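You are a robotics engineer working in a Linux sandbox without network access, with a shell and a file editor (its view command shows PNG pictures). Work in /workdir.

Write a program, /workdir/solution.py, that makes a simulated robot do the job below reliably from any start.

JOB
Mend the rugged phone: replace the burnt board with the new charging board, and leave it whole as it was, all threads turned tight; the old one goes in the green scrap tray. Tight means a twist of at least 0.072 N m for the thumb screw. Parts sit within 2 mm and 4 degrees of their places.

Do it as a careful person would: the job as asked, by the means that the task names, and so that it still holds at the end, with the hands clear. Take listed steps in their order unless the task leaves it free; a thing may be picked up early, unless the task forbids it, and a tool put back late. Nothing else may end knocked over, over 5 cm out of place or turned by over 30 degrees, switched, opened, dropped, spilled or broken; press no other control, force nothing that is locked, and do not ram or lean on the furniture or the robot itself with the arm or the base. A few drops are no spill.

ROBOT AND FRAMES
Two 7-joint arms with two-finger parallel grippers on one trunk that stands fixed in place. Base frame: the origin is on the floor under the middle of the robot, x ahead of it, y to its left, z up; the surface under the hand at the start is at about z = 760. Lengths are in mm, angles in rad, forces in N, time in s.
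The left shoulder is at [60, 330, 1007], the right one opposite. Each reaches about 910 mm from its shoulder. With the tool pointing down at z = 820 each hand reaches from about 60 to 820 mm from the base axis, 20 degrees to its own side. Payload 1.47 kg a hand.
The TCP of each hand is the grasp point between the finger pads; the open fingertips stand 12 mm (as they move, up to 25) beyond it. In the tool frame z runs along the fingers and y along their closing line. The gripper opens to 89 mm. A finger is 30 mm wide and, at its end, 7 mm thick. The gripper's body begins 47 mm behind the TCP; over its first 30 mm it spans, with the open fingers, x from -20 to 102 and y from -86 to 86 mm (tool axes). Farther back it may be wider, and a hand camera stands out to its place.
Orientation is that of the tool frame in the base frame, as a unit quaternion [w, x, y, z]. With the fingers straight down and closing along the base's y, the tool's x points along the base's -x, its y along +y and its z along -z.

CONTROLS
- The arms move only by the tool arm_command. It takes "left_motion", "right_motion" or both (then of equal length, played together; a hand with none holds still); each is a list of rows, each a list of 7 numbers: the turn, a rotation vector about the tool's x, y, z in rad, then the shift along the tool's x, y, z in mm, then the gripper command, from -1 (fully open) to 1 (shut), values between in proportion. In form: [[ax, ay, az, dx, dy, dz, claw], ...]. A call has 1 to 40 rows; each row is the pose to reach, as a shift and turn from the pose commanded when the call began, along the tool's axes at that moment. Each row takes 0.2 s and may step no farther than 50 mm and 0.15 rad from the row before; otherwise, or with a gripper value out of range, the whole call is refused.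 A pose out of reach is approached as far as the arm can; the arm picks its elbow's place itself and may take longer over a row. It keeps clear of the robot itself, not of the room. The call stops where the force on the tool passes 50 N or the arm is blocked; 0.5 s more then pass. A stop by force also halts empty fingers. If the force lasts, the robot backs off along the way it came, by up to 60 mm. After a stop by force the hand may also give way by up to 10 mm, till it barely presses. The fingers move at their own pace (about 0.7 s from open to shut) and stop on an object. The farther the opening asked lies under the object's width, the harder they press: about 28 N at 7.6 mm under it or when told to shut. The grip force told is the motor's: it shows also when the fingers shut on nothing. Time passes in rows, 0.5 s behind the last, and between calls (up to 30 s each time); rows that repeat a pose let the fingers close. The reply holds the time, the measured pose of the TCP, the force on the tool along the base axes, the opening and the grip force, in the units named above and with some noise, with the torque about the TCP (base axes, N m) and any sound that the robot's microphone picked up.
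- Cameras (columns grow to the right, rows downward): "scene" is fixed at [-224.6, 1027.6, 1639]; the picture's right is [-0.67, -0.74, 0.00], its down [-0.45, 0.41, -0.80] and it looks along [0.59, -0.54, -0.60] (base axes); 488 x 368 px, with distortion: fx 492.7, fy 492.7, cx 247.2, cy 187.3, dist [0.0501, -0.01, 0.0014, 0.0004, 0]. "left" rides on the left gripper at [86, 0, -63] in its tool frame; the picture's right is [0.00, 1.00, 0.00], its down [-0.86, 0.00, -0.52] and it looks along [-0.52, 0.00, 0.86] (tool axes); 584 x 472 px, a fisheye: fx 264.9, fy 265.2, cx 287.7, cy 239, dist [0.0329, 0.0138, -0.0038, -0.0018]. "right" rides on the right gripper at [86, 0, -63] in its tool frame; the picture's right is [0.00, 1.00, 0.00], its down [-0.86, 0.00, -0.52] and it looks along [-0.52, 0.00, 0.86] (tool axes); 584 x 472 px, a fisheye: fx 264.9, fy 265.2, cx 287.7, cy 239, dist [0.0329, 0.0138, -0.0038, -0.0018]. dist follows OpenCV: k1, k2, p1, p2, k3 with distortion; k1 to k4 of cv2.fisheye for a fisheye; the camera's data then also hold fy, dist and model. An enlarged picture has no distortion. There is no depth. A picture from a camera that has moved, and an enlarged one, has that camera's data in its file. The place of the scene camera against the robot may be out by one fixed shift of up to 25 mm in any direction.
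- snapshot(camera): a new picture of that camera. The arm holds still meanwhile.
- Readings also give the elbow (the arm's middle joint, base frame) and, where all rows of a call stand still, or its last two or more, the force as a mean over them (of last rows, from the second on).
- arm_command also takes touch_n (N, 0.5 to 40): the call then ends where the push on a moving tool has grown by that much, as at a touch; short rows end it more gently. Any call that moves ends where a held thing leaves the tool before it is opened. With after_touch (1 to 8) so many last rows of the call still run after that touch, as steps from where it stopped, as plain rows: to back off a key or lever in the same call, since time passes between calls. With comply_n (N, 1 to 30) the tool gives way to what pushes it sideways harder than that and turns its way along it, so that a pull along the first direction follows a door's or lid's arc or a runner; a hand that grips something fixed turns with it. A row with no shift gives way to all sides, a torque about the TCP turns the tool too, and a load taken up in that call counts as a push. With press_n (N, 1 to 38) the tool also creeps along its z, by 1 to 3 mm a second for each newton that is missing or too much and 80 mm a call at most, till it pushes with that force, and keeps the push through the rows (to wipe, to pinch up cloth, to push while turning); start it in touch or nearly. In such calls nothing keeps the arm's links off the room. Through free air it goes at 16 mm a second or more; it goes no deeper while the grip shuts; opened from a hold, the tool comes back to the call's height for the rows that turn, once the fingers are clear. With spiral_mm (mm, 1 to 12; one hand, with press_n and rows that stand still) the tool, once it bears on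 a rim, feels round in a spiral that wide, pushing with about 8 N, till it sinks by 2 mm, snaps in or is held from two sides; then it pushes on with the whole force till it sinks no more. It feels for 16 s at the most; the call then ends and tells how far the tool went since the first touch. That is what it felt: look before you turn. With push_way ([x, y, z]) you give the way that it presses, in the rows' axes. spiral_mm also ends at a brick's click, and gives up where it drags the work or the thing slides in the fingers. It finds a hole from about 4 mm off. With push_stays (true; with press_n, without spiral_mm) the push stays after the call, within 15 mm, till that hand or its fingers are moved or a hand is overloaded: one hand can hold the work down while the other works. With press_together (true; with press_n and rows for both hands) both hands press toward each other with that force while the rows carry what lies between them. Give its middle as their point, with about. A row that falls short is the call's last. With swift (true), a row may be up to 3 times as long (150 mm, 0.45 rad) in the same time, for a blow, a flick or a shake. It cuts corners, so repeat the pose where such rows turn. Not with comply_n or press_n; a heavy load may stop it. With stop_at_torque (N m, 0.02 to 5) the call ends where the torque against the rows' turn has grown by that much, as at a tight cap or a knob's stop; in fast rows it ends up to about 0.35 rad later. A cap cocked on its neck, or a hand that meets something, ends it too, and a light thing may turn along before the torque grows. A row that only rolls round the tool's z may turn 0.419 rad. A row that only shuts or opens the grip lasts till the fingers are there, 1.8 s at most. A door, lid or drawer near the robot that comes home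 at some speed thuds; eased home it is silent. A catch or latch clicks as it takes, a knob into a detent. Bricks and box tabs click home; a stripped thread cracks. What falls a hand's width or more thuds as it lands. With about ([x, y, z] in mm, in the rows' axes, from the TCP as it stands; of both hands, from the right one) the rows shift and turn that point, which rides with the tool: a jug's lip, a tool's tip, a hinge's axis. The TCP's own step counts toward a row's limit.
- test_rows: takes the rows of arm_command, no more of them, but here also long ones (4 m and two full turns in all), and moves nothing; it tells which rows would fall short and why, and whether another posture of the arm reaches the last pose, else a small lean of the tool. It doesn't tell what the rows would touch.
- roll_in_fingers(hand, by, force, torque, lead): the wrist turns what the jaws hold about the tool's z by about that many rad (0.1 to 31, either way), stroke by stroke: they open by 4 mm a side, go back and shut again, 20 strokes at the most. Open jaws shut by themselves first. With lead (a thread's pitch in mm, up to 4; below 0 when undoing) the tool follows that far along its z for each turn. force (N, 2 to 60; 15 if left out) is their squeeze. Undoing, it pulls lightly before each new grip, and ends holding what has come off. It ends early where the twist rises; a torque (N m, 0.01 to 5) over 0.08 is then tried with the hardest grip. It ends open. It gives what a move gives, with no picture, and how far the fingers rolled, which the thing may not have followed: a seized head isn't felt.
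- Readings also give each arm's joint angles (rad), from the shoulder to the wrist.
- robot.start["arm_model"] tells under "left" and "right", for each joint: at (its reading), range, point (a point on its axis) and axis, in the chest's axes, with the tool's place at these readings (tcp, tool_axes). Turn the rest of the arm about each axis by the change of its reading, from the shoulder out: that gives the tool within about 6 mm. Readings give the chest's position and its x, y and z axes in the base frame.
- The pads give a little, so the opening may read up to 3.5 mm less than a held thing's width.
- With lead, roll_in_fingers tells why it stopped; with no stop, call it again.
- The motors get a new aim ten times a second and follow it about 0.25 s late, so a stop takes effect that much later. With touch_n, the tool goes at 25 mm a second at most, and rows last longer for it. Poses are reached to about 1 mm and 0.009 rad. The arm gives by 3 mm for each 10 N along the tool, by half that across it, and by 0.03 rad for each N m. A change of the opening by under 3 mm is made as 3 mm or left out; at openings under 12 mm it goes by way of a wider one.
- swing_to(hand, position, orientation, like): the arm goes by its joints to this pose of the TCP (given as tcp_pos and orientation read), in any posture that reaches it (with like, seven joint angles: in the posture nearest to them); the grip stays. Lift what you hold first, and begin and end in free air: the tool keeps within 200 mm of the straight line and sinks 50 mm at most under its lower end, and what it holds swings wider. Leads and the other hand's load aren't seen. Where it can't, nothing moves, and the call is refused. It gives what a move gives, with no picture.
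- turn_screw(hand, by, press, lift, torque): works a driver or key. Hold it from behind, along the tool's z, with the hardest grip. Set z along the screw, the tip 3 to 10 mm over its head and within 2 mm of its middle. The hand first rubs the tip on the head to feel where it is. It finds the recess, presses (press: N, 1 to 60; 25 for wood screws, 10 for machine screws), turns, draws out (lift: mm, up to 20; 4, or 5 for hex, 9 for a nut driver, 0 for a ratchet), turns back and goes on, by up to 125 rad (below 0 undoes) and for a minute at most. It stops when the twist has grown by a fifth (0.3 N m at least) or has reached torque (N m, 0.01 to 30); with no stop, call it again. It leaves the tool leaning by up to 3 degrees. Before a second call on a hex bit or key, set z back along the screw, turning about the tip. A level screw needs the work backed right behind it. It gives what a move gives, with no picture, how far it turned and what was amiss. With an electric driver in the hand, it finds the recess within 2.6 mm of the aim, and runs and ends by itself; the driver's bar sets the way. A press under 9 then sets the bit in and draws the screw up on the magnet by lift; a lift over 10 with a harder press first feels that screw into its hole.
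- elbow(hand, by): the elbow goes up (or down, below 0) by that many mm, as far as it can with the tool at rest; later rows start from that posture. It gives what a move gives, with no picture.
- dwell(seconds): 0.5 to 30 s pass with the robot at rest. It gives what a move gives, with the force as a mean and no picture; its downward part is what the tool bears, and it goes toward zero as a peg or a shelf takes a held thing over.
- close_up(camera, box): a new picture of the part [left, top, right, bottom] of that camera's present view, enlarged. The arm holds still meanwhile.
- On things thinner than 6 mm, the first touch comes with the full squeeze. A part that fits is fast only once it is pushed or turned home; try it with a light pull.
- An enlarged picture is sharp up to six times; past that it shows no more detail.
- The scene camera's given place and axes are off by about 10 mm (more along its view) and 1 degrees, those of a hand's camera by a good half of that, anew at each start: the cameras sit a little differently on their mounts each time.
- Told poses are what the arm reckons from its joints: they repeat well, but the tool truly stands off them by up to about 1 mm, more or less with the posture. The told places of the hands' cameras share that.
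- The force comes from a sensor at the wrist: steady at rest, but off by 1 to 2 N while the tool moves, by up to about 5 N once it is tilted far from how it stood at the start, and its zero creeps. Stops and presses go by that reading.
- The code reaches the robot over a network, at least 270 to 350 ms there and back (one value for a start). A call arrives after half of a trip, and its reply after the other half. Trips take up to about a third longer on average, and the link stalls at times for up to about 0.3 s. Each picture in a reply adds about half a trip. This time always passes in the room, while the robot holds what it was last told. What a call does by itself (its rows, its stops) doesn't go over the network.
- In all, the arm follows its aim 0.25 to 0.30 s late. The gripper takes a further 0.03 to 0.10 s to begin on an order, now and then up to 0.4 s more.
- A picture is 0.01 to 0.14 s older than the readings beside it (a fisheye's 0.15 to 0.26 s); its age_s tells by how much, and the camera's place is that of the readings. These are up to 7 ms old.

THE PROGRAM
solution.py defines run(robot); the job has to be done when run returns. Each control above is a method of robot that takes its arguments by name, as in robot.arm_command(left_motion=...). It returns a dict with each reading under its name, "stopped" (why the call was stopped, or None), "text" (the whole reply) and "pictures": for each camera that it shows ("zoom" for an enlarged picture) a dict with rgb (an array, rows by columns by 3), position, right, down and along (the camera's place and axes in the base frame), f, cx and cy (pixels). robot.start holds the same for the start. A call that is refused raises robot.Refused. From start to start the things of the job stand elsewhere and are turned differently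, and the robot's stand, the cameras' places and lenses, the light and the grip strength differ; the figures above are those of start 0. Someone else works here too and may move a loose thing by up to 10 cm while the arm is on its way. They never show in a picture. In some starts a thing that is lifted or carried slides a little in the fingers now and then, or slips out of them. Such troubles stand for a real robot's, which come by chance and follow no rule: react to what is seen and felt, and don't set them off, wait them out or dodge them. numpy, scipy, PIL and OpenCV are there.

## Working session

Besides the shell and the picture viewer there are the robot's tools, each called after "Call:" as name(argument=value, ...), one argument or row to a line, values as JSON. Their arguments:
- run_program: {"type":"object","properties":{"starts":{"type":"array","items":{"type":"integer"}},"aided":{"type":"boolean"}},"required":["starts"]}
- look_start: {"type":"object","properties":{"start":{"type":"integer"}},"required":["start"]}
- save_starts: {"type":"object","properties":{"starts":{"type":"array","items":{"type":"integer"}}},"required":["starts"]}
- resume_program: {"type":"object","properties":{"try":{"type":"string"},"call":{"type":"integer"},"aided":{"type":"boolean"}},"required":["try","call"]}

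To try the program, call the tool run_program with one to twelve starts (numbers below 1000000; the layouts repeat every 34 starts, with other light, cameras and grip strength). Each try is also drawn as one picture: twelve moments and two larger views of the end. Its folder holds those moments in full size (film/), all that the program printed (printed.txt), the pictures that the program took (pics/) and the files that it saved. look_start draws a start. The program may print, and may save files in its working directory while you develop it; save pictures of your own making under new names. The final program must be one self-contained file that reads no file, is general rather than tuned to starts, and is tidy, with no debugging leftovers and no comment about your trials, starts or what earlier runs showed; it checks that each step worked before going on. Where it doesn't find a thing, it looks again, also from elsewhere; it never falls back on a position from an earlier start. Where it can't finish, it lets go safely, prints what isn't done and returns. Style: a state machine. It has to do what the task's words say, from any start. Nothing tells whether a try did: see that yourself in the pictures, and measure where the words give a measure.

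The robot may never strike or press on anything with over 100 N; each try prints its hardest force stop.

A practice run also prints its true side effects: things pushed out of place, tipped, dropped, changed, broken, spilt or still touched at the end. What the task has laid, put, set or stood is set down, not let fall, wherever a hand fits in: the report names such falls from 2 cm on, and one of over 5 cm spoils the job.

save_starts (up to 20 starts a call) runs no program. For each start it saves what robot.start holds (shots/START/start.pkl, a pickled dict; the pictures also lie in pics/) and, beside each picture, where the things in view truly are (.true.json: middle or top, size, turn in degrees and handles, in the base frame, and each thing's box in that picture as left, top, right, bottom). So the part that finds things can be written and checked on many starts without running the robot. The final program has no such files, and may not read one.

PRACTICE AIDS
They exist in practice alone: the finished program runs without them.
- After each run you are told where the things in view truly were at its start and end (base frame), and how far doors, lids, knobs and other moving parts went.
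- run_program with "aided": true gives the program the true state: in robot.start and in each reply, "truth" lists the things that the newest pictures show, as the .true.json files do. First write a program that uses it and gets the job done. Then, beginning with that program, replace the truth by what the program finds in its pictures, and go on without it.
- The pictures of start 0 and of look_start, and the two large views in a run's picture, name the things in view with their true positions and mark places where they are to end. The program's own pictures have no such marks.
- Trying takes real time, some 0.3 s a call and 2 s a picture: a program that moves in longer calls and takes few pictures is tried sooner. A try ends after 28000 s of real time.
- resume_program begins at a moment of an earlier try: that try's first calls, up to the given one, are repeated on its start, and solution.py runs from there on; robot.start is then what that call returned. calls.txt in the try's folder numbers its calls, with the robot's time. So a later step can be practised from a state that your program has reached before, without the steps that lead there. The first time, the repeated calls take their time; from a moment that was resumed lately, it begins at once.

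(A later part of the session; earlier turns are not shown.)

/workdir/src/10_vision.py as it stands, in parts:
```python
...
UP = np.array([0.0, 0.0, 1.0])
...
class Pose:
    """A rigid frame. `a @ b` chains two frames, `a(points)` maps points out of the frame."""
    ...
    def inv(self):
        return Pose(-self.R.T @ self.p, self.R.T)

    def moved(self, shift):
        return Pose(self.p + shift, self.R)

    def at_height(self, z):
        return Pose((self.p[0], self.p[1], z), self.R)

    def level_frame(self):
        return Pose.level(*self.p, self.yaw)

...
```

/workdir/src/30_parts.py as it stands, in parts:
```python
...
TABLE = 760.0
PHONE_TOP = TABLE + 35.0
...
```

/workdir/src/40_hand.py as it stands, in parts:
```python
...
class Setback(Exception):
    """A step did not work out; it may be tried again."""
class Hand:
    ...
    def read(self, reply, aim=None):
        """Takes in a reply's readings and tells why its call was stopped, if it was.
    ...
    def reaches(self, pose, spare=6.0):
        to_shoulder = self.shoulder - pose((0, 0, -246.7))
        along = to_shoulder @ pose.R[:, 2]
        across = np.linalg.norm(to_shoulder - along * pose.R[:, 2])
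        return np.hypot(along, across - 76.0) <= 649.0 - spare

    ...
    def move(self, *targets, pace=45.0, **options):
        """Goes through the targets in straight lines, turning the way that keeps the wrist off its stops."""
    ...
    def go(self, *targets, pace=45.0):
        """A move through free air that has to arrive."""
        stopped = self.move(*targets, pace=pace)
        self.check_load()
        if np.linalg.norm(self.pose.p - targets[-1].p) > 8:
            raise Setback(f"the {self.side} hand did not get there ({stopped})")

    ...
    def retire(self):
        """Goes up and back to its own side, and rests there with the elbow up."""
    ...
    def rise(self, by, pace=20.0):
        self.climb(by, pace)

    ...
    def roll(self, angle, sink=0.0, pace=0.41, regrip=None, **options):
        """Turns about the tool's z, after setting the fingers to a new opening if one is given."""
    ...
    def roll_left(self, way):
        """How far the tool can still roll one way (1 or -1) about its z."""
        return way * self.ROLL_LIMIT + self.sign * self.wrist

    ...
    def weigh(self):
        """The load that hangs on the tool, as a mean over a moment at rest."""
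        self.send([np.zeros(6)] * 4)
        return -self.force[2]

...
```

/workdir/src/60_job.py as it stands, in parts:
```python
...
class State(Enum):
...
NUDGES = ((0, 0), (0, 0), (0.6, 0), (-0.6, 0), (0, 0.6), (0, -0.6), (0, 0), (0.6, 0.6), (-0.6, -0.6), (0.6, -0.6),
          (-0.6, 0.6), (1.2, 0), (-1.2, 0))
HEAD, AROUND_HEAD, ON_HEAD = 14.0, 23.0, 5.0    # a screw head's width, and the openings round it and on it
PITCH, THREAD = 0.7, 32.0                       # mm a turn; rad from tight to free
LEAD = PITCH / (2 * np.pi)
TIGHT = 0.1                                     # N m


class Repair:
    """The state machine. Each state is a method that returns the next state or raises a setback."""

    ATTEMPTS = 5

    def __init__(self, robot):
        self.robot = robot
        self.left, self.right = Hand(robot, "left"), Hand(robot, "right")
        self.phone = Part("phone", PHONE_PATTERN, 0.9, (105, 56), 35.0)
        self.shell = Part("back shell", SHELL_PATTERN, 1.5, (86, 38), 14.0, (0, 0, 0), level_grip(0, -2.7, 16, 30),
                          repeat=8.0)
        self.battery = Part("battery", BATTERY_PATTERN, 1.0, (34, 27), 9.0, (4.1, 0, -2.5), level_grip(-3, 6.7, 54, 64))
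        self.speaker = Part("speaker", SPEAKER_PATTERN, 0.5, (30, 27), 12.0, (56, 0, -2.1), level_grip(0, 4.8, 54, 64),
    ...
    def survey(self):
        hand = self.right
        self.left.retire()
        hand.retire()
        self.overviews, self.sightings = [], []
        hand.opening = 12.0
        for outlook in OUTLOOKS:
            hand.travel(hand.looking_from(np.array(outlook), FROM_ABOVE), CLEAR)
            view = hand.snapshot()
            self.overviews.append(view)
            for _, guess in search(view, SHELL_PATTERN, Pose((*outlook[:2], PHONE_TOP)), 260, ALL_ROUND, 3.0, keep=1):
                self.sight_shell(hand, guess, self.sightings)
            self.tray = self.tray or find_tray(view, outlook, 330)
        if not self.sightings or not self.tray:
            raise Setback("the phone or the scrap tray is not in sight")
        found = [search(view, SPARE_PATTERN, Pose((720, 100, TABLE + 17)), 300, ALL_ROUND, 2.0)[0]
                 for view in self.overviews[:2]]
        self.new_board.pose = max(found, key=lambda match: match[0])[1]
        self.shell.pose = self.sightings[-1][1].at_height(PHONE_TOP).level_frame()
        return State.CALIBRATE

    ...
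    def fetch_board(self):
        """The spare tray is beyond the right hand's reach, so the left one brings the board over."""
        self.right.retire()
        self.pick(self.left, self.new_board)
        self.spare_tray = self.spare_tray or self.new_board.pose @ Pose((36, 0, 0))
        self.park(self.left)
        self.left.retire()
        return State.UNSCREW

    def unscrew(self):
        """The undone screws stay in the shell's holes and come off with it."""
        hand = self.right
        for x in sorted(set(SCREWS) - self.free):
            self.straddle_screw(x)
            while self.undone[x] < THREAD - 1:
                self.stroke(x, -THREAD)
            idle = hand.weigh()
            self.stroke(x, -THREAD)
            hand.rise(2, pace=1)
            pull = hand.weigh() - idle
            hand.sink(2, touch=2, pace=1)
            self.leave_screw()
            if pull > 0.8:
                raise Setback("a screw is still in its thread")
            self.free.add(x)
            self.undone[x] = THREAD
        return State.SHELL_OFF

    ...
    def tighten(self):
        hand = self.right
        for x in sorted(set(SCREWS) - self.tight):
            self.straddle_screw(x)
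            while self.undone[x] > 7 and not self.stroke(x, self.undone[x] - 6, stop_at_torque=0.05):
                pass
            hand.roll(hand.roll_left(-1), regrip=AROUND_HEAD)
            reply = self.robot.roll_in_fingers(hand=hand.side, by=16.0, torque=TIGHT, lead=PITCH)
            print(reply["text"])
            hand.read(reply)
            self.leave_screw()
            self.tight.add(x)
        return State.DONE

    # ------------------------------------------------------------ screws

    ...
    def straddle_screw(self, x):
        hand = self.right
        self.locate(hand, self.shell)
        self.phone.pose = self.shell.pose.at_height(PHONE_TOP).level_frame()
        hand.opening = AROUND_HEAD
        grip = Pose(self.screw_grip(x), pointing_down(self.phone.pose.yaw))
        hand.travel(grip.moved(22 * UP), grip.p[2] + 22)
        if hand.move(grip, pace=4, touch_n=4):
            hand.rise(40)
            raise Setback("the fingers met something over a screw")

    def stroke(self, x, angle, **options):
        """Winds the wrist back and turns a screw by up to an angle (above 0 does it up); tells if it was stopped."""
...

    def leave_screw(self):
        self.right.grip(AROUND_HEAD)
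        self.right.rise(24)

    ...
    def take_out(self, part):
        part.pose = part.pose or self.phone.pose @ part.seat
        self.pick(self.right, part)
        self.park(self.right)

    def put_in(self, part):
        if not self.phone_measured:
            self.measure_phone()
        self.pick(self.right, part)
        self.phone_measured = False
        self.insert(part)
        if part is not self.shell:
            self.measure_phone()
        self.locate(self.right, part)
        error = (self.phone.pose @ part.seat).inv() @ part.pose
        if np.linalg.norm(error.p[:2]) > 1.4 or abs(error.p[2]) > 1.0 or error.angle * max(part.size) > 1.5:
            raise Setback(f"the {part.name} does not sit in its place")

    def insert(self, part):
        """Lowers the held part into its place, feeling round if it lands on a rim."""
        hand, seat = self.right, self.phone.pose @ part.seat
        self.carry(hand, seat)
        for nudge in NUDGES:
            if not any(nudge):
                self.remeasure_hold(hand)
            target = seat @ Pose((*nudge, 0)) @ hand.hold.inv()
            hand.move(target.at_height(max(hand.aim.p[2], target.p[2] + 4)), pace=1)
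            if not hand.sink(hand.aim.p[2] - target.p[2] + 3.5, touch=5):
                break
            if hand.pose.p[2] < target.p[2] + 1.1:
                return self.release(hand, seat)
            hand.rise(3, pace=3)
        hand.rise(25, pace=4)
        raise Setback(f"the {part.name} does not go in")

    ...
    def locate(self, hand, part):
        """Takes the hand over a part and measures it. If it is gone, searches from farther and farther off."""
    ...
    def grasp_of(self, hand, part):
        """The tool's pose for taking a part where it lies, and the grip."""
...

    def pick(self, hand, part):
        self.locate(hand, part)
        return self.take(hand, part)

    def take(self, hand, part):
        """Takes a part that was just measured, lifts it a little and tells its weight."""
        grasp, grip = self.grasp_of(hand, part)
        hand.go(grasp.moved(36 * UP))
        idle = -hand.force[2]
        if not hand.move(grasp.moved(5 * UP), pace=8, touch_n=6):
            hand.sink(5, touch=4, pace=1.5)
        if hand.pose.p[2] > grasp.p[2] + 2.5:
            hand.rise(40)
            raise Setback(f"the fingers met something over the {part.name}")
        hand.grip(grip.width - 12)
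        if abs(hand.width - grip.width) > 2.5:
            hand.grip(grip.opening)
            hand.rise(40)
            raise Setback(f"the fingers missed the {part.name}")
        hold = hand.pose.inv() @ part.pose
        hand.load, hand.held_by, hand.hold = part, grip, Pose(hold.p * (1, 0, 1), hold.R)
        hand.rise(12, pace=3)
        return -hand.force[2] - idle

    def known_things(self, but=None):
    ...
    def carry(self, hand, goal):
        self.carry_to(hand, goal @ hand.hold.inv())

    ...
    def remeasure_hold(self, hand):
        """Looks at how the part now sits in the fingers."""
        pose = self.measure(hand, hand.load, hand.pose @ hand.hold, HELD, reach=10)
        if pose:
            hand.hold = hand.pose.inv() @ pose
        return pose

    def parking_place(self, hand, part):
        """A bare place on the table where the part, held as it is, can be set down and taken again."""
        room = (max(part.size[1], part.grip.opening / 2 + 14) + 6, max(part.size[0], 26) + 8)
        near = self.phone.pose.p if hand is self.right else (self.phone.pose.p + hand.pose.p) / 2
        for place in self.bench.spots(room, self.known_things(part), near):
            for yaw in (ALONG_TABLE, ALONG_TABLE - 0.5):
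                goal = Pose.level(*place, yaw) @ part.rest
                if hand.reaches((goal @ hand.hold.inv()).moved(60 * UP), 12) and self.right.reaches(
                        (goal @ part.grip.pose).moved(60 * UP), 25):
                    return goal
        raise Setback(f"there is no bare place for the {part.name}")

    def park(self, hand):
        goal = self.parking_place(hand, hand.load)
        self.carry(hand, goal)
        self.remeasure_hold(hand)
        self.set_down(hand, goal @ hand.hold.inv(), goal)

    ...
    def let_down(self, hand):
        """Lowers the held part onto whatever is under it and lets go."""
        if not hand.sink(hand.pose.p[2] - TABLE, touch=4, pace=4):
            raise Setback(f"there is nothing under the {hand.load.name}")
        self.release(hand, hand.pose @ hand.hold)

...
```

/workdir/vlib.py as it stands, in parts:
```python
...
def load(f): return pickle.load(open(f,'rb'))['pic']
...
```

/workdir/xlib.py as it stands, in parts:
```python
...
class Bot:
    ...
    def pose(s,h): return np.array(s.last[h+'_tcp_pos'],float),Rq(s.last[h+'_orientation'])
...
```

```bash
cd /workdir && cat src/40_hand.py src/50_bench.py src/90_run.py dev.py build.py lg.sh
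```

```text
# ---------------------------------------------------------------- the hands

CLEAR = PHONE_TOP + 75.0     # a TCP height at which empty fingers pass over everything low on the bench


class Setback(Exception):
    """A step did not work out; it may be tried again."""


class Hand:
    """One arm with its gripper and camera."""

    ROLL_LIMIT = 2.72
    ELBOW_UP = (-0.26, -0.75, 0.0, 2.45, 0.0, 1.44, -1.83)     # the joints at rest; from here none meets its stop

    def __init__(self, robot, side):
        self.robot, self.side = robot, side
        self.sign = 1 if side == "left" else -1
        self.shoulder = np.array([60.0, 330.0 * self.sign, 1007.0])
        self.lens = robot.start["pictures"][side]
        self.read(robot.start)
        self.eye = self.pose.inv() @ View(self.lens).told
        self.mount = Pose()
        self.opening = OPEN
        self.load = self.hold = self.held_by = None    # the part in the fingers, its pose in the tool, the grip

    def read(self, reply, aim=None):
        """Takes in a reply's readings and tells why its call was stopped, if it was.

        The tool scatters round the pose commanded, so that one is tracked, as a running mean of the readings.
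        """
        w, x, y, z = reply[self.side + "_orientation"]
        self.pose = Pose(reply[self.side + "_tcp_pos"], Rotation.from_quat([x, y, z, w]).as_matrix())
        self.width = reply[self.side + "_width"]
        self.force = np.array(reply.get(self.side + "_mean force", reply[self.side + "_ft_force"]), float)
        self.twist = reply[self.side + "_moment"][2]
        self.swivel, self.wrist = (reply[self.side + "_joint angles"][k] for k in (2, 6))
        stopped = reply.get("stopped")
        miss = (aim or self.pose).inv() @ self.pose
        if aim and not stopped and np.linalg.norm(miss.p) < 4 and miss.angle < 0.04:
            self.readings += 1
            self.aim = aim.nudged(np.r_[miss.p, miss.turn] / min(self.readings, 6))
            return None
        self.aim, self.readings = self.pose, 1
        return stopped or (aim and "it fell short")

    def reaches(self, pose, spare=6.0):
        to_shoulder = self.shoulder - pose((0, 0, -246.7))
        along = to_shoulder @ pose.R[:, 2]
        across = np.linalg.norm(to_shoulder - along * pose.R[:, 2])
        return np.hypot(along, across - 76.0) <= 649.0 - spare

    def bearing(self, point):
        return np.arctan2(point[1] - self.shoulder[1], point[0] - self.shoulder[0])

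    def heading(self, pose, wrist=0.0):
        """A pose's yaw, counted on the turn of the wrist that lies nearest to the given one."""
        near = self.bearing(pose.p) + self.sign * (np.pi + wrist)
        return near + wrap(np.arctan2(-pose.R[0, 1], pose.R[1, 1]) - near)

    def send(self, steps, **options):
        """Plays rows of [turn, shift]; tells why they were stopped, if they were."""
        claw = float(np.clip(1 - 2 * self.opening / OPEN, -1, 1))
        rows = [[*map(float, step), claw] for step in steps]
        reply = self.robot.arm_command(**{self.side + "_motion": rows}, **options)
        return self.read(reply, self.aim @ Pose(rows[-1][3:6], rotvec(rows[-1][:3])))

    def move(self, *targets, pace=45.0, **options):
        """Goes through the targets in straight lines, turning the way that keeps the wrist off its stops."""
        poses, start, yaw = [], self.aim, self.heading(self.aim, self.wrist)
        for target in targets:
            turn = self.heading(target) - yaw
            if abs(wrap(turn)) < 0.1:
                turn = wrap(turn)
            bend = Pose(R=start.R.T @ rot("z", -turn) @ target.R).turn
            count = int(max(np.linalg.norm(target.p - start.p) / pace, (abs(turn) + np.linalg.norm(bend)) / 0.14)) + 1
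            poses += [Pose(start.p + t * (target.p - start.p), rot("z", t * turn) @ start.R @ rotvec(t * bend))
                      for t in np.arange(1, count + 1) / count]
            start, yaw = target, yaw + turn
        base = self.aim
        for first in range(0, len(poses), 21):
            steps = [base.inv() @ pose for pose in poses[first:first + 21]]
            stopped = self.send([[*step.turn, *step.p] for step in steps], **options)
            if stopped:
                return stopped
            base = base @ steps[-1]
        return None

    def go(self, *targets, pace=45.0):
        """A move through free air that has to arrive."""
        stopped = self.move(*targets, pace=pace)
        self.check_load()
        if np.linalg.norm(self.pose.p - targets[-1].p) > 8:
            raise Setback(f"the {self.side} hand did not get there ({stopped})")

    def travel(self, target, height, pace=45.0):
        """Goes to a pose by way of a level path on which the TCP keeps at or above `height`."""
        if np.linalg.norm(target.p[:2] - self.aim.p[:2]) < 12:
            return self.go(target, pace=pace)
        corners = [pose.at_height(height) for pose in (self.aim, target) if pose.p[2] < height - 2]
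        return self.go(*corners, target, pace=pace)

    def retire(self):
        """Goes up and back to its own side, and rests there with the elbow up."""
        rest = Pose((320, 400 * self.sign, 1040), pointing_down(self.sign * np.pi / 2))
        if np.linalg.norm(self.pose.p - rest.p) > 10:
            if self.pose.p[2] < CLEAR:
                self.rise(CLEAR - self.pose.p[2], pace=40)
            self.opening = OPEN
            self.go(Pose((min(self.pose.p[0], 380), self.pose.p[1], 1020), self.pose.R), rest)
        if abs(self.swivel) > 0.3:
            x, y, z, w = Rotation.from_matrix(rest.R).as_quat().tolist()
            self.read(self.robot.swing_to(hand=self.side, position=rest.p.tolist(), orientation=[w, x, y, z],
                                          like=list(self.ELBOW_UP)))

    def climb(self, by, pace, **options):
        """Straight up (or down, below 0) without turning; tells whether it was stopped."""
        count = min(int(abs(by) / pace) + 1, 40)
        start, readings, shift = self.aim, self.readings, self.aim.R.T @ UP * by
        stopped = self.send([[0, 0, 0, *(shift * k / count)] for k in range(1, count + 1)], **options)
        if stopped and np.linalg.norm((self.pose.p - start.p)[:2]) < 2:
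            self.aim, self.readings = start.at_height(self.pose.p[2]), readings
        self.check_load()
        return bool(stopped)

    def rise(self, by, pace=20.0):
        self.climb(by, pace)

    def sink(self, by, touch, pace=1.2):
        """Straight down till it touches something; tells whether it did."""
        return self.climb(-by, pace, touch_n=touch)

    def roll(self, angle, sink=0.0, pace=0.41, regrip=None, **options):
        """Turns about the tool's z, after setting the fingers to a new opening if one is given."""
        count = min(int(abs(angle) / pace) + 1, 39)
        steps = [[0, 0, angle * k / count, 0, 0, sink * k / count] for k in range(1, count + 1)]
        if regrip is not None:
            self.opening = regrip
            steps.insert(0, np.zeros(6))
        return self.send(steps, **options)

    def roll_left(self, way):
        """How far the tool can still roll one way (1 or -1) about its z."""
        return way * self.ROLL_LIMIT + self.sign * self.wrist

    def grip(self, opening):
        self.opening = opening
        self.send([np.zeros(6)])

    def weigh(self):
        """The load that hangs on the tool, as a mean over a moment at rest."""
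        self.send([np.zeros(6)] * 4)
        return -self.force[2]

    def check_load(self):
        """Raises a setback if the part has left the fingers."""
        part = self.load
        if part and self.width < self.held_by.width - 3:
            part.pose, self.load = (self.pose @ self.hold).level_frame(), None
            raise Setback(f"the {part.name} slipped out of the fingers")

    def looking_from(self, place, axes):
        """The tool's pose that puts the camera at a place."""
        return Pose(place - axes @ self.eye.p, axes)

    def snapshot(self):
        return self.view(self.robot.snapshot(camera=self.side)["pictures"][self.side])

    def close_up(self, point, radius):
        """An enlarged picture of what lies within a radius of a point."""
        ahead = View(self.lens)
        uv = ahead.project(point + raised(disc(0, 0, radius), 0), self.pose @ self.eye @ self.mount)
        size = np.array(ahead.rgb.shape[1::-1])
        low, high = np.clip(uv.min(0), 0, size - 40), np.clip(uv.max(0), 40, size)
        half = min(max((high - low).max() / 2, 30), size.min() / 2)
        middle = np.clip((low + high) / 2, half, size - half)
        box = [int(v) for v in (*(middle - half), *(middle + half))]
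        return self.view(self.robot.close_up(camera=self.side, box=box)["pictures"]["zoom"])

    def view(self, picture):
        """A picture of this hand's camera; its place also tells where the tool has come to rest."""
        self.pose = View(picture).told @ self.eye.inv()
        return View(picture, self.mount, self.pose, self.width)
# ---------------------------------------------------------------- the bench

TRAY_RIM, TRAY_FLOOR, TRAY_ROOM = TABLE + 24.0, TABLE + 4.0, np.array([58.0, 43.0])


def find_tray(view, around, reach):
    """The scrap tray's pose at the height of its rim, long side along x, or None."""
    plan = view.plan(Pose((*around[:2], TRAY_RIM)), reach + 85, reach + 85, 2.0)
    r, g, b = np.moveaxis(cv2.GaussianBlur(plan.rgb, (0, 0), 1) + 3, 2, 0)
    green = plan.seen & (g > r) & (g > b) & (r + b < 1.58 * g) & (b > 0.42 * g)
    green = ndimage.binary_opening(ndimage.binary_fill_holes(ndimage.binary_closing(green)), iterations=3)
    labels, count = ndimage.label(green)
    for label in range(1, count + 1):
        cells = np.argwhere(labels == label)[:, ::-1].astype(np.float32)
        middle, (a, b), angle = cv2.minAreaRect(cells)
        if 105 < 2 * max(a, b) < 155 and 78 < 2 * min(a, b) < 120 and len(cells) > 0.6 * a * b:
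            return Pose(plan.point(middle)[0], rot("z", np.radians(angle + (0 if a > b else 90))))
    return None


class Bench:
    """A map of the table top. A place counts as bare where it looks the same from different viewpoints."""

    STEP = 4.0

    def __init__(self, views, phone):
        self.origin = np.array([phone.p[0], -170.0, TABLE])
        plans = [view.plan(Pose(self.origin), 280, 480, self.STEP) for view in views]
        self.points = plans[0].points
        flat = self.points.reshape(-1, 3)
        seen = [plan.seen & ~view.hidden(flat).reshape(plan.seen.shape)
                & (np.linalg.norm(self.points - view.camera.p, axis=2) < 1.9 * (view.camera.p[2] - TABLE))
                for view, plan in zip(views, plans)]
        shades = [np.log(cv2.GaussianBlur(plan.rgb, (0, 0), 0.7) + 25) for plan in plans]
        unlike = np.full(seen[0].shape, -1.0)
        for a, b in combinations(range(len(views)), 2):
            both = seen[a] & seen[b]
            weight = both[..., None].astype(np.float32)
            difference = (shades[a] - shades[b]) * weight
            difference -= cv2.GaussianBlur(difference, (0, 0), 6) / (cv2.GaussianBlur(weight, (0, 0), 6)[..., None] + 1e-6)
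            unlike = np.where(both, np.maximum(unlike, np.abs(difference).max(2)), unlike)
        on_table = self.points[..., 0] > self.front_edge(shades, seen, phone)
        labels, _ = ndimage.label(ndimage.binary_opening(unlike > 0.16) & on_table, np.ones((3, 3)))
        self.raised = (labels > 0) & (np.bincount(labels.ravel())[labels] > 24)
        solid = ndimage.binary_fill_holes(ndimage.binary_closing(self.raised, iterations=3))
        self.bare = on_table & (unlike >= 0) & ~solid
        self.refusals = 0

    def front_edge(self, shades, seen, phone):
        """The x of the table's front edge: the strongest long line between the robot and the phone."""
        steps = np.concatenate([np.linalg.norm(np.gradient(shade, axis=1), axis=2)[known.any(1)]
                                * known[known.any(1)] for shade, known in zip(shades, seen)])
        xs = self.points[0, :, 0]
        return xs[np.argmax(np.where(xs < phone.p[0] - 50, np.percentile(steps, 40, axis=0), 0))]

    def covered(self, pose, half):
        """The cells under a rectangle."""
        return (np.abs(pose.level_frame().inv()(self.points)[..., :2]) < half).all(2)

    def rule_out(self, point):
        """Marks a place where a part met something on its way down."""
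        self.refusals += 1
        self.bare &= ~self.covered(Pose(point), (30, 30))

    def spots(self, half, taken, near):
        """Bare places for a rectangle that lies along the table's axes, the roomy and near ones first."""
        free = self.bare.copy()
        for pose, size in taken:
            free &= ~self.covered(pose, size)
        cells = 2 * np.ceil(np.array(half[::-1]) / self.STEP).astype(int) + 1
        room = ndimage.distance_transform_edt(ndimage.minimum_filter(free, cells, mode="constant")) * self.STEP
        places = self.points[room > 0]
        cost = np.linalg.norm(places[:, :2] - near[:2], axis=1) - 6 * np.minimum(room[room > 0], 24)
        return places[np.argsort(cost)]

    def crosses_clutter(self, start, end, radius, known):
        """Whether something of unknown height stands within a radius of a straight path."""
        clutter = self.raised.copy()
        for pose, size in known:
            clutter &= ~self.covered(pose, np.add(size, 45))
        path = np.linspace(start[:2], end[:2], 25)
        return bool((np.linalg.norm(self.points[clutter][:, None, :2] - path, axis=2) < radius).any())
def run(robot):
    Repair(robot).run()


# ================================================================ DEV HARNESS (not part of the final program)
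import pickle as _pk, time as _time, traceback as _tb
_LOG = open('log.txt', 'a', buffering=1)
np.set_printoptions(precision=2, suppress=True, linewidth=220)
def log(*a): print(*a, file=_LOG)
def ps(p): return 'None' if p is None else '%s yaw %.2f tilt %.2f' % (p.p, np.degrees(p.yaw), np.degrees(p.tilt))
def six(m): return '%s %s' % (m.p, np.degrees(Rotation.from_matrix(m.R).as_rotvec()))
class Spy:
    def __init__(s, robot):
        s._r = robot; s.start = robot.start; s.Refused = robot.Refused; s.n = N0; s.truth = {}
    def __getattr__(s, name):
        def call(**kw):
            try: rep = getattr(s._r, name)(**kw)
            except s._r.Refused as e:
                log('  REFUSED', name, e); raise
            s.n += 1
            h = kw.get('hand') or kw.get('camera') or ('left' if 'left_motion' in kw else 'right')
            if 'pictures' in rep and rep['pictures'] and name in ('snapshot', 'close_up'):
                pic = list(rep['pictures'].values())[0]
                _pk.dump({'pic': pic, 'hand': h}, open('p%03d.pkl' % s.n, 'wb'))
                log('  #%d %s %s' % (s.n, name, kw.get('box', '')))
            else:
                rows = kw.get(h + '_motion'); opt = {k: v for k, v in kw.items() if not k.endswith('_motion')}
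                ex = {k: v for k, v in rep.items() if not k.startswith(('left', 'right', 'chest')) and k not in ('pictures', 'truth', 'text', 'time_s', 'stopped')}
                log('  #%d t%.0f %s %s%s %s -> %s F%s Mz %.2f w%.1f/%.0f j7 %.2f %s %s' % (s.n, rep['time_s'], h[0], name if not rows else '%dr' % len(rows), np.array(rows[-1]) if rows else '', opt or '',
                    rep[h + '_tcp_pos'], rep.get(h + '_mean force', rep[h + '_ft_force']), rep[h + '_moment'][2], rep[h + '_width'], rep[h + '_finger_force'], rep[h + '_joint angles'][6], (rep['stopped'] or '')[:150].replace('the force on the tool changed by as much as', 'F'), ex or ''))
                odd = [l for l in rep['text'].split('\n') if not l.startswith(('left', 'right', 'chest', 'time_s', 'stopped in row', 'truth'))]
                if odd: log('      TEXT', ' | '.join(odd)[:400])
                if rows and len(rows) > 5 and np.linalg.norm(rows[-1][3:6]) > 90 or odd: log('      JOINTS', rep[h + '_joint angles'], rep[h + '_elbow'])
            t = rep.get('truth')
            if t:
                for x in (t['things'] if isinstance(t, dict) else t):
                    if 'centre' in x and any(k in x['name'] for k in ('board', 'speaker', 'battery', 'shell', 'screw', 'phone', 'tray')):
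                        key = x['name'] + (str(int(x['centre'][1] // 60)) if 'screw' in x['name'] else '')
                        val = (x['centre'], x.get('yaw'), x.get('tilt'))
                        if s.truth.get(key) != val: s.truth[key] = val; log('      TRUE', x['name'], *val)
            return rep
        return call
def _plain(o):
    if isinstance(o, Pose): return ('POSE', o.p.tolist(), o.R.tolist())
    if isinstance(o, np.ndarray): return ('ARR', o.tolist(), str(o.dtype))
    if isinstance(o, Part): return ('PART', o.name)
    if isinstance(o, (list, tuple)): return ('SEQ', [_plain(x) for x in o])
    if isinstance(o, (np.floating, np.integer)): return o.item()
    return o
def _dump(job):
    d = {}
    for k, v in vars(job).items():
        if k == 'scrapper': continue
        if isinstance(v, Hand): d[k] = {a: _plain(getattr(v, a)) for a in ('mount', 'eye', 'opening', 'load', 'hold', 'pose', 'width', 'wrist', 'swivel', 'aim', 'readings', 'force')}; d[k]['lens'] = {a: _plain(b) for a, b in v.lens.items() if a != 'rgb'}
        elif isinstance(v, Part): d[k] = {a: _plain(getattr(v, a)) for a in ('pose', 'spot') if hasattr(v, a)}
        elif isinstance(v, Bench): d[k] = {a: _plain(b) for a, b in vars(v).items()}
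        elif k in ('tray', 'spare_tray', 'free', 'tight', 'phone_measured'): d[k] = _plain(v)
        elif k == 'undone': d[k] = ('RAW', {a: float(b) for a, b in v.items()})
    return d
def _load(job, d):
    parts = {p.name: p for p in vars(job).values() if isinstance(p, Part)}
    def back(o):
        if isinstance(o, tuple):
            return {'RAW': lambda: o[1], 'POSE': lambda: Pose(o[1], o[2]), 'ARR': lambda: np.array(o[1], o[2]), 'PART': lambda: parts[o[1]], 'SEQ': lambda: [back(x) for x in o[1]]}[o[0]]()
        return o
    for k, v in d.items():
        if k == 'bench': job.bench = Bench.__new__(Bench)
            for a, b in v.items():
                if a == 'lens': b = {x: back(y) for x, y in b.items()}; b['rgb'] = np.zeros((472, 584, 3), np.uint8); setattr(getattr(job, k), a, b)
                else: setattr(getattr(job, k), a, back(b))
        else: setattr(job, k, back(v))
def _fix(job):
    for h in (job.left, job.right):
        if h.load: h.held_by = h.load.grip if h is job.right else board_side_grip(0)
def _trace(cls, name, show):
    f = getattr(cls, name)
    def g(*a, **k):
        r = f(*a, **k); log('   ', name, show(r, *a, **k)); return r
    setattr(cls, name, g)
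_fit = fit
def fit(views, pattern, pose, *a, **k):
    r = _fit(views, pattern, pose, *a, **k); log('      fit', ps(r[0]), '%.2f' % r[1]); return r
_sm = solve_mount
def solve_mount(*a):
    r = _sm(*a); log('    mount', six(r[0]), 'pose', ps(r[1]), '%.2f' % r[2]); return r
_print = print
def run(robot):
    spy = Spy(robot)
    if SAVED:
        import zlib, base64
        d = _pk.loads(zlib.decompress(base64.b64decode(SAVED)))
        st = dict(robot.start); st['pictures'] = {}
        for h in ('left', 'right'):
            st['pictures'][h] = dict(rgb=np.zeros((472, 584, 3), np.uint8), position=[0, 0, 0], right=[1, 0, 0], down=[0, 1, 0], along=[0, 0, 1])
            for k, v in (('_orientation', [0, 0, 1, 0]), ('_tcp_pos', [0, 0, 0]), ('_width', 0), ('_ft_force', [0, 0, 0]), ('_moment', [0, 0, 0]), ('_joint angles', [0] * 7)): st.setdefault(h + k, v)
        spy.start = st
    job = Repair(spy)
    if SAVED: _load(job, d); _fix(job)
    step = job.step
    def traced(state):
        log('STATE', state.name, 'after call', spy.n)
        _pk.dump(_dump(job), open('state_%03d_%s.pkl' % (spy.n, state.name), 'wb'))
        if state.name == STOP: return State.DONE
        try: return step(state)
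        except Exception as e:
            log('SETBACK', type(e).__name__, e)
            if not isinstance(e, Setback): log(_tb.format_exc())
            raise
    job.step = traced
    if 'experiment' in globals(): return experiment(job, spy)
    job.run(*([State[FIRST]] if FIRST else []))
"""build.py final | build.py dev [stop=STATE] [from=runs/X/state_N_STATE.pkl] [x=file]"""
import sys,glob,re,zlib,base64
a=dict(x.split('=') for x in sys.argv[2:])
src=''
for f in sorted(glob.glob('/workdir/src/*.py')): src+=('\n\n' if src else '')+open(f).read().strip('\n')+'\n'
if sys.argv[1]=='dev':
    saved,n0,first='',0,None
    if 'from' in a:
        saved=base64.b64encode(zlib.compress(open(a['from'],'rb').read())).decode()
        m=re.search(r'state_(\d+)_(\w+)\.pkl',a['from']); n0=int(m[1]); first=a.get('first',m[2])
    src+=open('/workdir/dev.py').read()+f'\nSAVED={saved!r}\nN0={n0}\nFIRST={first!r}\nSTOP={a.get("stop")!r}\n'
    if 'x' in a: src+=open(a['x']).read()
compile(src,'solution.py','exec')
open('/workdir/solution.py','w').write(src); print(len(src.splitlines()),'lines')
#!/bin/bash
# lg.sh RUN from_state [n lines]
awk -v s="$2" 'index($0,s){f=1} f' runs/$1/log.txt | grep -v "spare part\|leaflet\|charger\|dish\|battery clip\|phone holder" | sed -e 's/  */ /g' -e 's/\[ /[/g' -e 's/ \]/]/g' -e 's/-0\. /0 /g' -e 's/\b0\. /0 /g' -e 's/F was asked; the.*/TOUCH/' -e "s/{'touch_n': \([0-9]*\)}/T\1/" -e 's/(right hand)//' | cut -c1-${4:-200} | head -${3:-60}
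```

```bash
cd /workdir && grep -h "roll_in_fingers" runs/016_start0/log.txt runs/017_start2/log.txt | cut -c1-420 | head -8; python3 - <<'E'
import json,glob
f=glob.glob('shots/0/pics/*scene*.true.json')[0]
t=json.load(open(f)); t=t['things'] if isinstance(t,dict) else t
for x in t: print({k:v for k,v in x.items() if k not in('box',)})
E
nproc; ls runs | tail -5
```

```text
  #285 t630 r roll_in_fingers {'hand': 'right', 'by': 16.0, 'torque': 0.1, 'lead': 0.7} -> [508.3, 67.8, 823.0] F[-0.4, 0.3, 0.8] Mz 0.010 w21.9/0 j7 0.81 the twist at the wrist rose to the torque asked for {'fingers rolled': 4.119, 'strokes': 3}
  #303 t705 r roll_in_fingers {'hand': 'right', 'by': 16.0, 'torque': 0.1, 'lead': 0.7} -> [575.5, -70.8, 822.6] F[-0.3, 0.5, 0.7] Mz 0.000 w21.9/0 j7 1.04 the twist at the wrist rose to the torque asked for {'fingers rolled': 4.119, 'strokes': 3}
  #146 t401 r roll_in_fingers {'hand': 'right', 'by': 16.0, 'torque': 0.1, 'lead': 0.7} -> [597.2, -71.5, 822.7] F[-0.21, 0.25, -0.27] Mz -0.01 w22.1/0 j7 -0.27 the twist at the wrist rose to the torque asked for {'fingers rolled': 9.46, 'strokes': 5}
  #174 t451 r roll_in_fingers {'hand': 'right', 'by': 3.0, 'torque': 0.13, 'lead': 0.7} -> [597.6, -71.1, 822.6] F[-0.07, 0.42, -0.7] Mz 0.00 w22.1/0 j7 -2.39 the twist at the wrist rose to the torque asked for {'fingers rolled': 0.017, 'strokes': 2}
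  #176 t464 r roll_in_fingers {'hand': 'right', 'by': 3.0, 'torque': 0.17, 'lead': 0.7} -> [598.1, -71.6, 823.0] F[-0.28, 0.4, -0.53] Mz 0.00 w22.1/0 j7 -2.59 the twist at the wrist rose to the torque asked for {'fingers rolled': 0.017, 'strokes': 2}
  #178 t474 r roll_in_fingers {'hand': 'right', 'by': 3.0, 'torque': 0.22, 'lead': 0.7} -> [597.4, -70.6, 822.7] F[0.15, 0.73, -0.77] Mz 0.00 w22.1/0 j7 0.02  {'fingers rolled': 3.002, 'strokes': 2}
  #180 t487 r roll_in_fingers {'hand': 'right', 'by': 3.0, 'torque': 0.3, 'lead': 0.7} -> [597.4, -71.4, 822.5] F[0.04, 0.58, -0.62] Mz 0.00 w22.1/0 j7 0.26  {'fingers rolled': 3.002, 'strokes': 2}
  #182 t498 r roll_in_fingers {'hand': 'right', 'by': 3.0, 'torque': 0.45, 'lead': 0.7} -> [597.4, -71.5, 822.0] F[-0.18, 0.52, -0.59] Mz 0.00 w22.1/0 j7 0.27  {'fingers rolled': 3.002, 'strokes': 2}
{'name': 'phone holder', 'centre': [541.0, -2.0, 769.0], 'size': [210.0, 112.0, 19.0], 'yaw': -64.0, 'tilt': 0, 'foot_top_z': [760.0, 779.0]}
{'name': 'rugged phone', 'centre': [541.0, -2.0, 783.0], 'size': [172.0, 76.0, 21.0], 'yaw': -64.0, 'tilt': 0, 'foot_top_z': [772.0, 793.0]}
{'name': 'charging board', 'centre': [676.0, 279.0, 774.0], 'size': [24.0, 48.0, 6.0], 'yaw': -82.0, 'tilt': 0, 'foot_top_z': [771.0, 777.0]}
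{'name': 'back shell', 'centre': [541.0, -2.0, 794.0], 'size': [172.0, 76.0, 26.0], 'yaw': -64.0, 'tilt': 0, 'foot_top_z': [781.0, 807.0]}
{'name': 'thumb screw', 'centre': [507.0, 67.0, 797.0], 'size': [14.0, 14.0, 16.0], 'yaw': -64.0, 'tilt': 0, 'foot_top_z': [789.0, 805.0]}
{'name': 'thumb screw', 'centre': [575.0, -71.0, 797.0], 'size': [14.0, 14.0, 16.0], 'yaw': -64.0, 'tilt': 0, 'foot_top_z': [789.0, 805.0]}
{'name': 'green scrap tray', 'top': [490.0, 213.0, 764.0], 'size': [116.0, 86.0], 'yaw': -95.0}
{'name': 'scrap tray', 'centre': [490.0, 213.0, 772.0], 'size': [130.0, 100.0, 24.0], 'yaw': -95.0, 'tilt': 0, 'foot_top_z': [760.0, 784.0]}
{'name': 'red cloth', 'centre': [609.0, -368.0, 786.0], 'corners': [[662.0, -307.0, 790.0], [589.0, -283.0, 800.0], [518.0, -456.0, 775.0], [603.0, -493.0, 770.0]], 'top_z': 831.0, 'own_corners': [[618.0, -289.0, 762.0], [630.0, -373.0, 775.0], [559.0, -437.0, 760.0], [539.0, -471.0, 812.0]], 'lies_open': 0.22}
{'name': 'screw dish', 'centre': [715.0, -225.0, 767.0], 'size': [80.0, 78.0, 14.0], 'yaw': -90.0, 'tilt': 0, 'foot_top_z': [760.0, 774.0]}
{'name': 'spare part tray', 'centre': [675.0, 243.0, 767.0], 'size': [150.0, 100.0, 14.0], 'yaw': -82.0, 'tilt': 0, 'foot_top_z': [760.0, 774.0]}
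2
014_start0
015_start0
016_start0
016_start2
017_start2
```

```bash
cd /workdir && python3 - <<'E'
import re
p='src/60_job.py'; s=open(p).read()
def rep(a,b):
    global s
    assert s.count(a)==1,(s.count(a),a)
    s=s.replace(a,b)

rep('''TIGHT = 0.1                                     # N m
''','''TIGHT = 0.12                                    # N m, well over the 0.072 asked for
''')
rep("    ATTEMPTS = 5\n","    ATTEMPTS = 6\n")

rep('''        self.right.retire()
        self.pick(self.left, self.new_board)
        self.spare_tray = self.spare_tray or self.new_board.pose @ Pose((36, 0, 0))
        self.park(self.left)
        self.left.retire()
        return State.UNSCREW
''','''        board = self.new_board
        self.right.retire()
        self.locate(self.left, board)
        self.spare_tray = self.spare_tray or board.pose @ Pose((36, 0, 0))
        if not (board.lies_on_table() and self.right_reaches(board, board.pose)):
            self.take(self.left, board)
            self.park(self.left)
        self.left.retire()
        return State.UNSCREW
''')

rep('''            self.straddle_screw(x)
            while self.undone[x] < THREAD - 1:
                self.stroke(x, -THREAD)
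            idle = hand.weigh()
            self.stroke(x, -THREAD)
''','''            self.straddle_screw(x)
            if self.undone[x] >= THREAD:            # dropped back into its thread, it binds till it is turned in a bit
                self.undone[x] = THREAD
                self.stroke(x, 3.0)
            while self.undone[x] < THREAD - 3.5:
                self.stroke(x, -THREAD)
            hand.grip(AROUND_HEAD)
            idle = hand.weigh()
            self.stroke(x, -THREAD)
''')

rep('''        hand = self.right
        if self.pick(hand, self.shell) > 1.6:
            self.let_down(hand)
            self.free.clear()
            return State.UNSCREW
        self.park(hand)
        return State.BATTERY_OUT
''','''        hand = self.right
        self.locate(hand, self.shell)
        if not self.shell.lies_on_table():
            self.follow_phone(self.shell)
            idle = hand.weigh()
            self.take(hand, self.shell)
            if hand.weigh() - idle > SHELL_WITH_PHONE:
                self.let_down(hand)
                self.free.clear()
                return State.UNSCREW
            self.park(hand)
        return State.BATTERY_OUT
''')
rep('''TIGHT = 0.12 ''','''HELD_BY_THREAD, SHELL_WITH_PHONE = 0.9, 2.0     # N: pulls that show that the phone is coming along
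TIGHT = 0.12 ''')
rep("if pull > 0.8:","if pull > HELD_BY_THREAD:")

rep('''            hand.roll(hand.roll_left(-1), regrip=AROUND_HEAD)
            reply = self.robot.roll_in_fingers(hand=hand.side, by=16.0, torque=TIGHT, lead=PITCH)
            print(reply["text"])
            hand.read(reply)
            self.leave_screw()
            self.tight.add(x)
''','''            hand.roll(hand.roll_left(-1), regrip=AROUND_HEAD)
            stopped = hand.read(self.robot.roll_in_fingers(hand=hand.side, by=min(self.undone[x] + 9, 31),
                                                           torque=TIGHT, lead=PITCH))
            self.leave_screw()
            if "rose to the torque" not in (stopped or ""):
                self.undone[x] = THREAD
                raise Setback(f"a screw does not come tight ({stopped or 'it turns on and on'})")
            self.tight.add(x)
''')

rep('''        self.locate(hand, self.shell)
        self.phone.pose = self.shell.pose.at_height(PHONE_TOP).level_frame()
        hand.opening = AROUND_HEAD
''','''        self.locate(hand, self.shell)
        self.follow_phone(self.shell)
        hand.opening = AROUND_HEAD
''')

rep('''        part.pose = part.pose or self.phone.pose @ part.seat
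        self.pick(self.right, part)
        self.park(self.right)
''','''        part.pose = part.pose or self.phone.pose @ part.seat
        self.locate(self.right, part)
        if not part.lies_on_table():
            self.follow_phone(part)
            self.take(self.right, part)
            self.park(self.right)

    def follow_phone(self, part):
        """Takes the phone's place from a part that was just seen in it, unless the part only lies on top."""
        implied = part.pose @ part.seat.inv()
        if abs(implied.p[2] - PHONE_TOP) < 3 and implied.tilt < 0.05:
            self.phone.pose = implied.at_height(PHONE_TOP).level_frame()
''')

rep('''        self.pick(self.right, part)
        self.phone_measured = False
''','''        self.locate(self.right, part)
        self.take(self.right, part)
        self.phone_measured = False
''')

rep('''        self.carry(hand, seat)
        for nudge in NUDGES:
            if not any(nudge):
                self.remeasure_hold(hand)
            target = seat @ Pose((*nudge, 0)) @ hand.hold.inv()
            hand.move(target.at_height(max(hand.aim.p[2], target.p[2] + 4)), pace=1)
''','''        self.carry(hand, seat)
        low = (seat @ hand.hold.inv()).moved((PHONE_TOP + 8 + part.height - seat.p[2]) * UP)
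        if hand.aim.p[2] > low.p[2] + 5:
            hand.move(low, pace=5, touch_n=5)
        for nudge in NUDGES:
            if not any(nudge):
                self.remeasure_hold(hand)
            target = seat @ Pose((*nudge, 0)) @ hand.hold.inv()
            hand.move(target.at_height(max(hand.aim.p[2], target.p[2] + 4)), pace=1)
''')

rep('''    def pick(self, hand, part):
        self.locate(hand, part)
        return self.take(hand, part)

    def take(self, hand, part):
        """Takes a part that was just measured, lifts it a little and tells its weight."""
        grasp, grip = self.grasp_of(hand, part)
        hand.go(grasp.moved(36 * UP))
        idle = -hand.force[2]
''','''    def right_reaches(self, part, pose):
        return self.right.reaches((pose @ part.grip.pose).moved(60 * UP), 25)

    def take(self, hand, part):
        """Takes a part that was just measured and lifts it a little."""
        grasp, grip = self.grasp_of(hand, part)
        hand.go(grasp.moved(36 * UP))
''')
rep('''        hand.rise(12, pace=3)
        return -hand.force[2] - idle
''','''        hand.rise(12, pace=3)
''')
rep('''                if hand.reaches((goal @ hand.hold.inv()).moved(60 * UP), 12) and self.right.reaches(
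                        (goal @ part.grip.pose).moved(60 * UP), 25):
''','''                if hand.reaches((goal @ hand.hold.inv()).moved(60 * UP), 12) and self.right_reaches(part, goal):
''')
open(p,'w').write(s)

p='src/30_parts.py'; s=open(p).read()
s=s.rstrip('\n')+'''

    def lies_on_table(self):
        return abs(self.pose.p[2] - TABLE - self.rest.p[2]) < 4 and abs(self.pose.tilt - self.rest.tilt) < 0.1
'''
open(p,'w').write(s)
p='src/40_hand.py'; s=open(p).read()
rep('''        self.twist = reply[self.side + "_moment"][2]
''','')
open(p,'w').write(s)
E
grep -n "self.pick\|\.twist" src/*.py; python3 build.py dev
```

```text
1434 lines
```

```bash
cd /workdir && python3 - <<'E'
p='src/60_job.py'; s=open(p).read()
def rep(a,b):
    global s
    assert s.count(a)==1,(s.count(a),a)
    s=s.replace(a,b)
rep('''            if self.undone[x] >= THREAD:            # dropped back into its thread, it binds till it is turned in a bit
                self.undone[x] = THREAD
                self.stroke(x, 3.0)
            while self.undone[x] < THREAD - 3.5:
''','''            if self.undone[x] >= THREAD:
                self.unbind(x)
            while self.undone[x] < THREAD - 1:
''')
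rep('''    def leave_screw(self):
''','''    def unbind(self, x):
        """Frees a screw that has dropped back into its thread, or that is too stiff for the usual grip."""
        hand = self.right
        self.stroke(x, 3.5)
        hand.read(self.robot.roll_in_fingers(hand=hand.side, by=-1.5, force=60, torque=2 * TIGHT))
        self.undone[x] = 0.0

    def leave_screw(self):
''')
open(p,'w').write(s)
E
ls runs/016_start2/*.pkl | grep state; python3 build.py dev from=runs/016_start2/state_109_UNSCREW.pkl stop=BATTERY_OUT
```

```text
runs/016_start2/state_000_SURVEY.pkl
runs/016_start2/state_012_CALIBRATE.pkl
runs/016_start2/state_019_FETCH_BOARD.pkl
runs/016_start2/state_034_UNSCREW.pkl
runs/016_start2/state_087_SHELL_OFF.pkl
runs/016_start2/state_097_UNSCREW.pkl
runs/016_start2/state_109_UNSCREW.pkl
runs/016_start2/state_121_UNSCREW.pkl
runs/016_start2/state_133_UNSCREW.pkl
runs/016_start2/state_145_UNSCREW.pkl
1440 lines
```

Call:
resume_program(
  try="016_start2",
  call=109,
  aided=true,
)

```text
start 2: the program ran to its end; ended at 492 s after 80 calls; force stops 0; side effects: none; picture: runs/018_start2/film.png
truly, at the start (base frame, mm): phone holder middle [623.0, 0.0, 769.0], turned -110.0 degrees; rugged phone middle [623.0, 0.0, 783.0], turned -110.0 degrees; charging board middle [796.0, 286.0, 774.0], turned -103.0 degrees; back shell middle [623.0, 0.0, 794.0], turned -110.0 degrees; thumb screw middle [650.0, 73.0, 797.0], turned -110.0 degrees; thumb screw middle [597.0, -72.0, 797.0], turned -110.0 degrees; green scrap tray top [634.0, 258.0, 764.0], turned -100.0 degrees; scrap tray middle [634.0, 258.0, 772.0], turned -100.0 degrees; red cloth middle [709.0, -368.0, 786.0], its own corners [[718.0, -289.0, 762.0],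 [730.0, -373.0, 775.0], [659.0, -437.0, 760.0], [639.0, -471.0, 812.0]], 22% lying open
truly, at the end (base frame, mm): phone holder middle [623.0, 0.0, 769.0], turned -110.0 degrees; rugged phone middle [624.0, 0.0, 783.0], turned -110.0 degrees; charging board middle [592.0, -186.0, 763.0], turned -118.0 degrees; speaker box middle [607.0, -45.0, 787.0], turned -111.0 degrees; thick battery middle [623.0, -3.0, 788.0], turned -111.0 degrees; back shell middle [591.0, -314.0, 773.0], turned -90.0 degrees; thumb screw middle [592.0, -237.0, 776.0], turned 71.0 degrees; thumb screw middle [591.0, -391.0, 776.0], turned 96.0 degrees; green scrap tray top [634.0, 258.0, 764.0], turned -100.0 degrees; scrap tray middle [634.0, 258.0, 772.0], turned -100.0 degrees
truly, parts that move: temperature dial turns from 0 (shut) to 120 (open) degrees: 0 at the start, 0 to 0 on the way, 0 at the end; warming plate switch turns from -12 (shut) to 12 (open) degrees: -12 at the start, -12 to -12 on the way, -12 at the end; battery clip turns from 0 (shut) to 100 (open) degrees: -0 at the start, -0 to -0 on the way, -0 at the end; charger switch turns from -12 (shut) to 12 (open) degrees: -12 at the start, -12 to -12 on the way, -12 at the end
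The phone is mended.
```

```bash
cd /workdir && python3 build.py dev
```

```text
1440 lines
```

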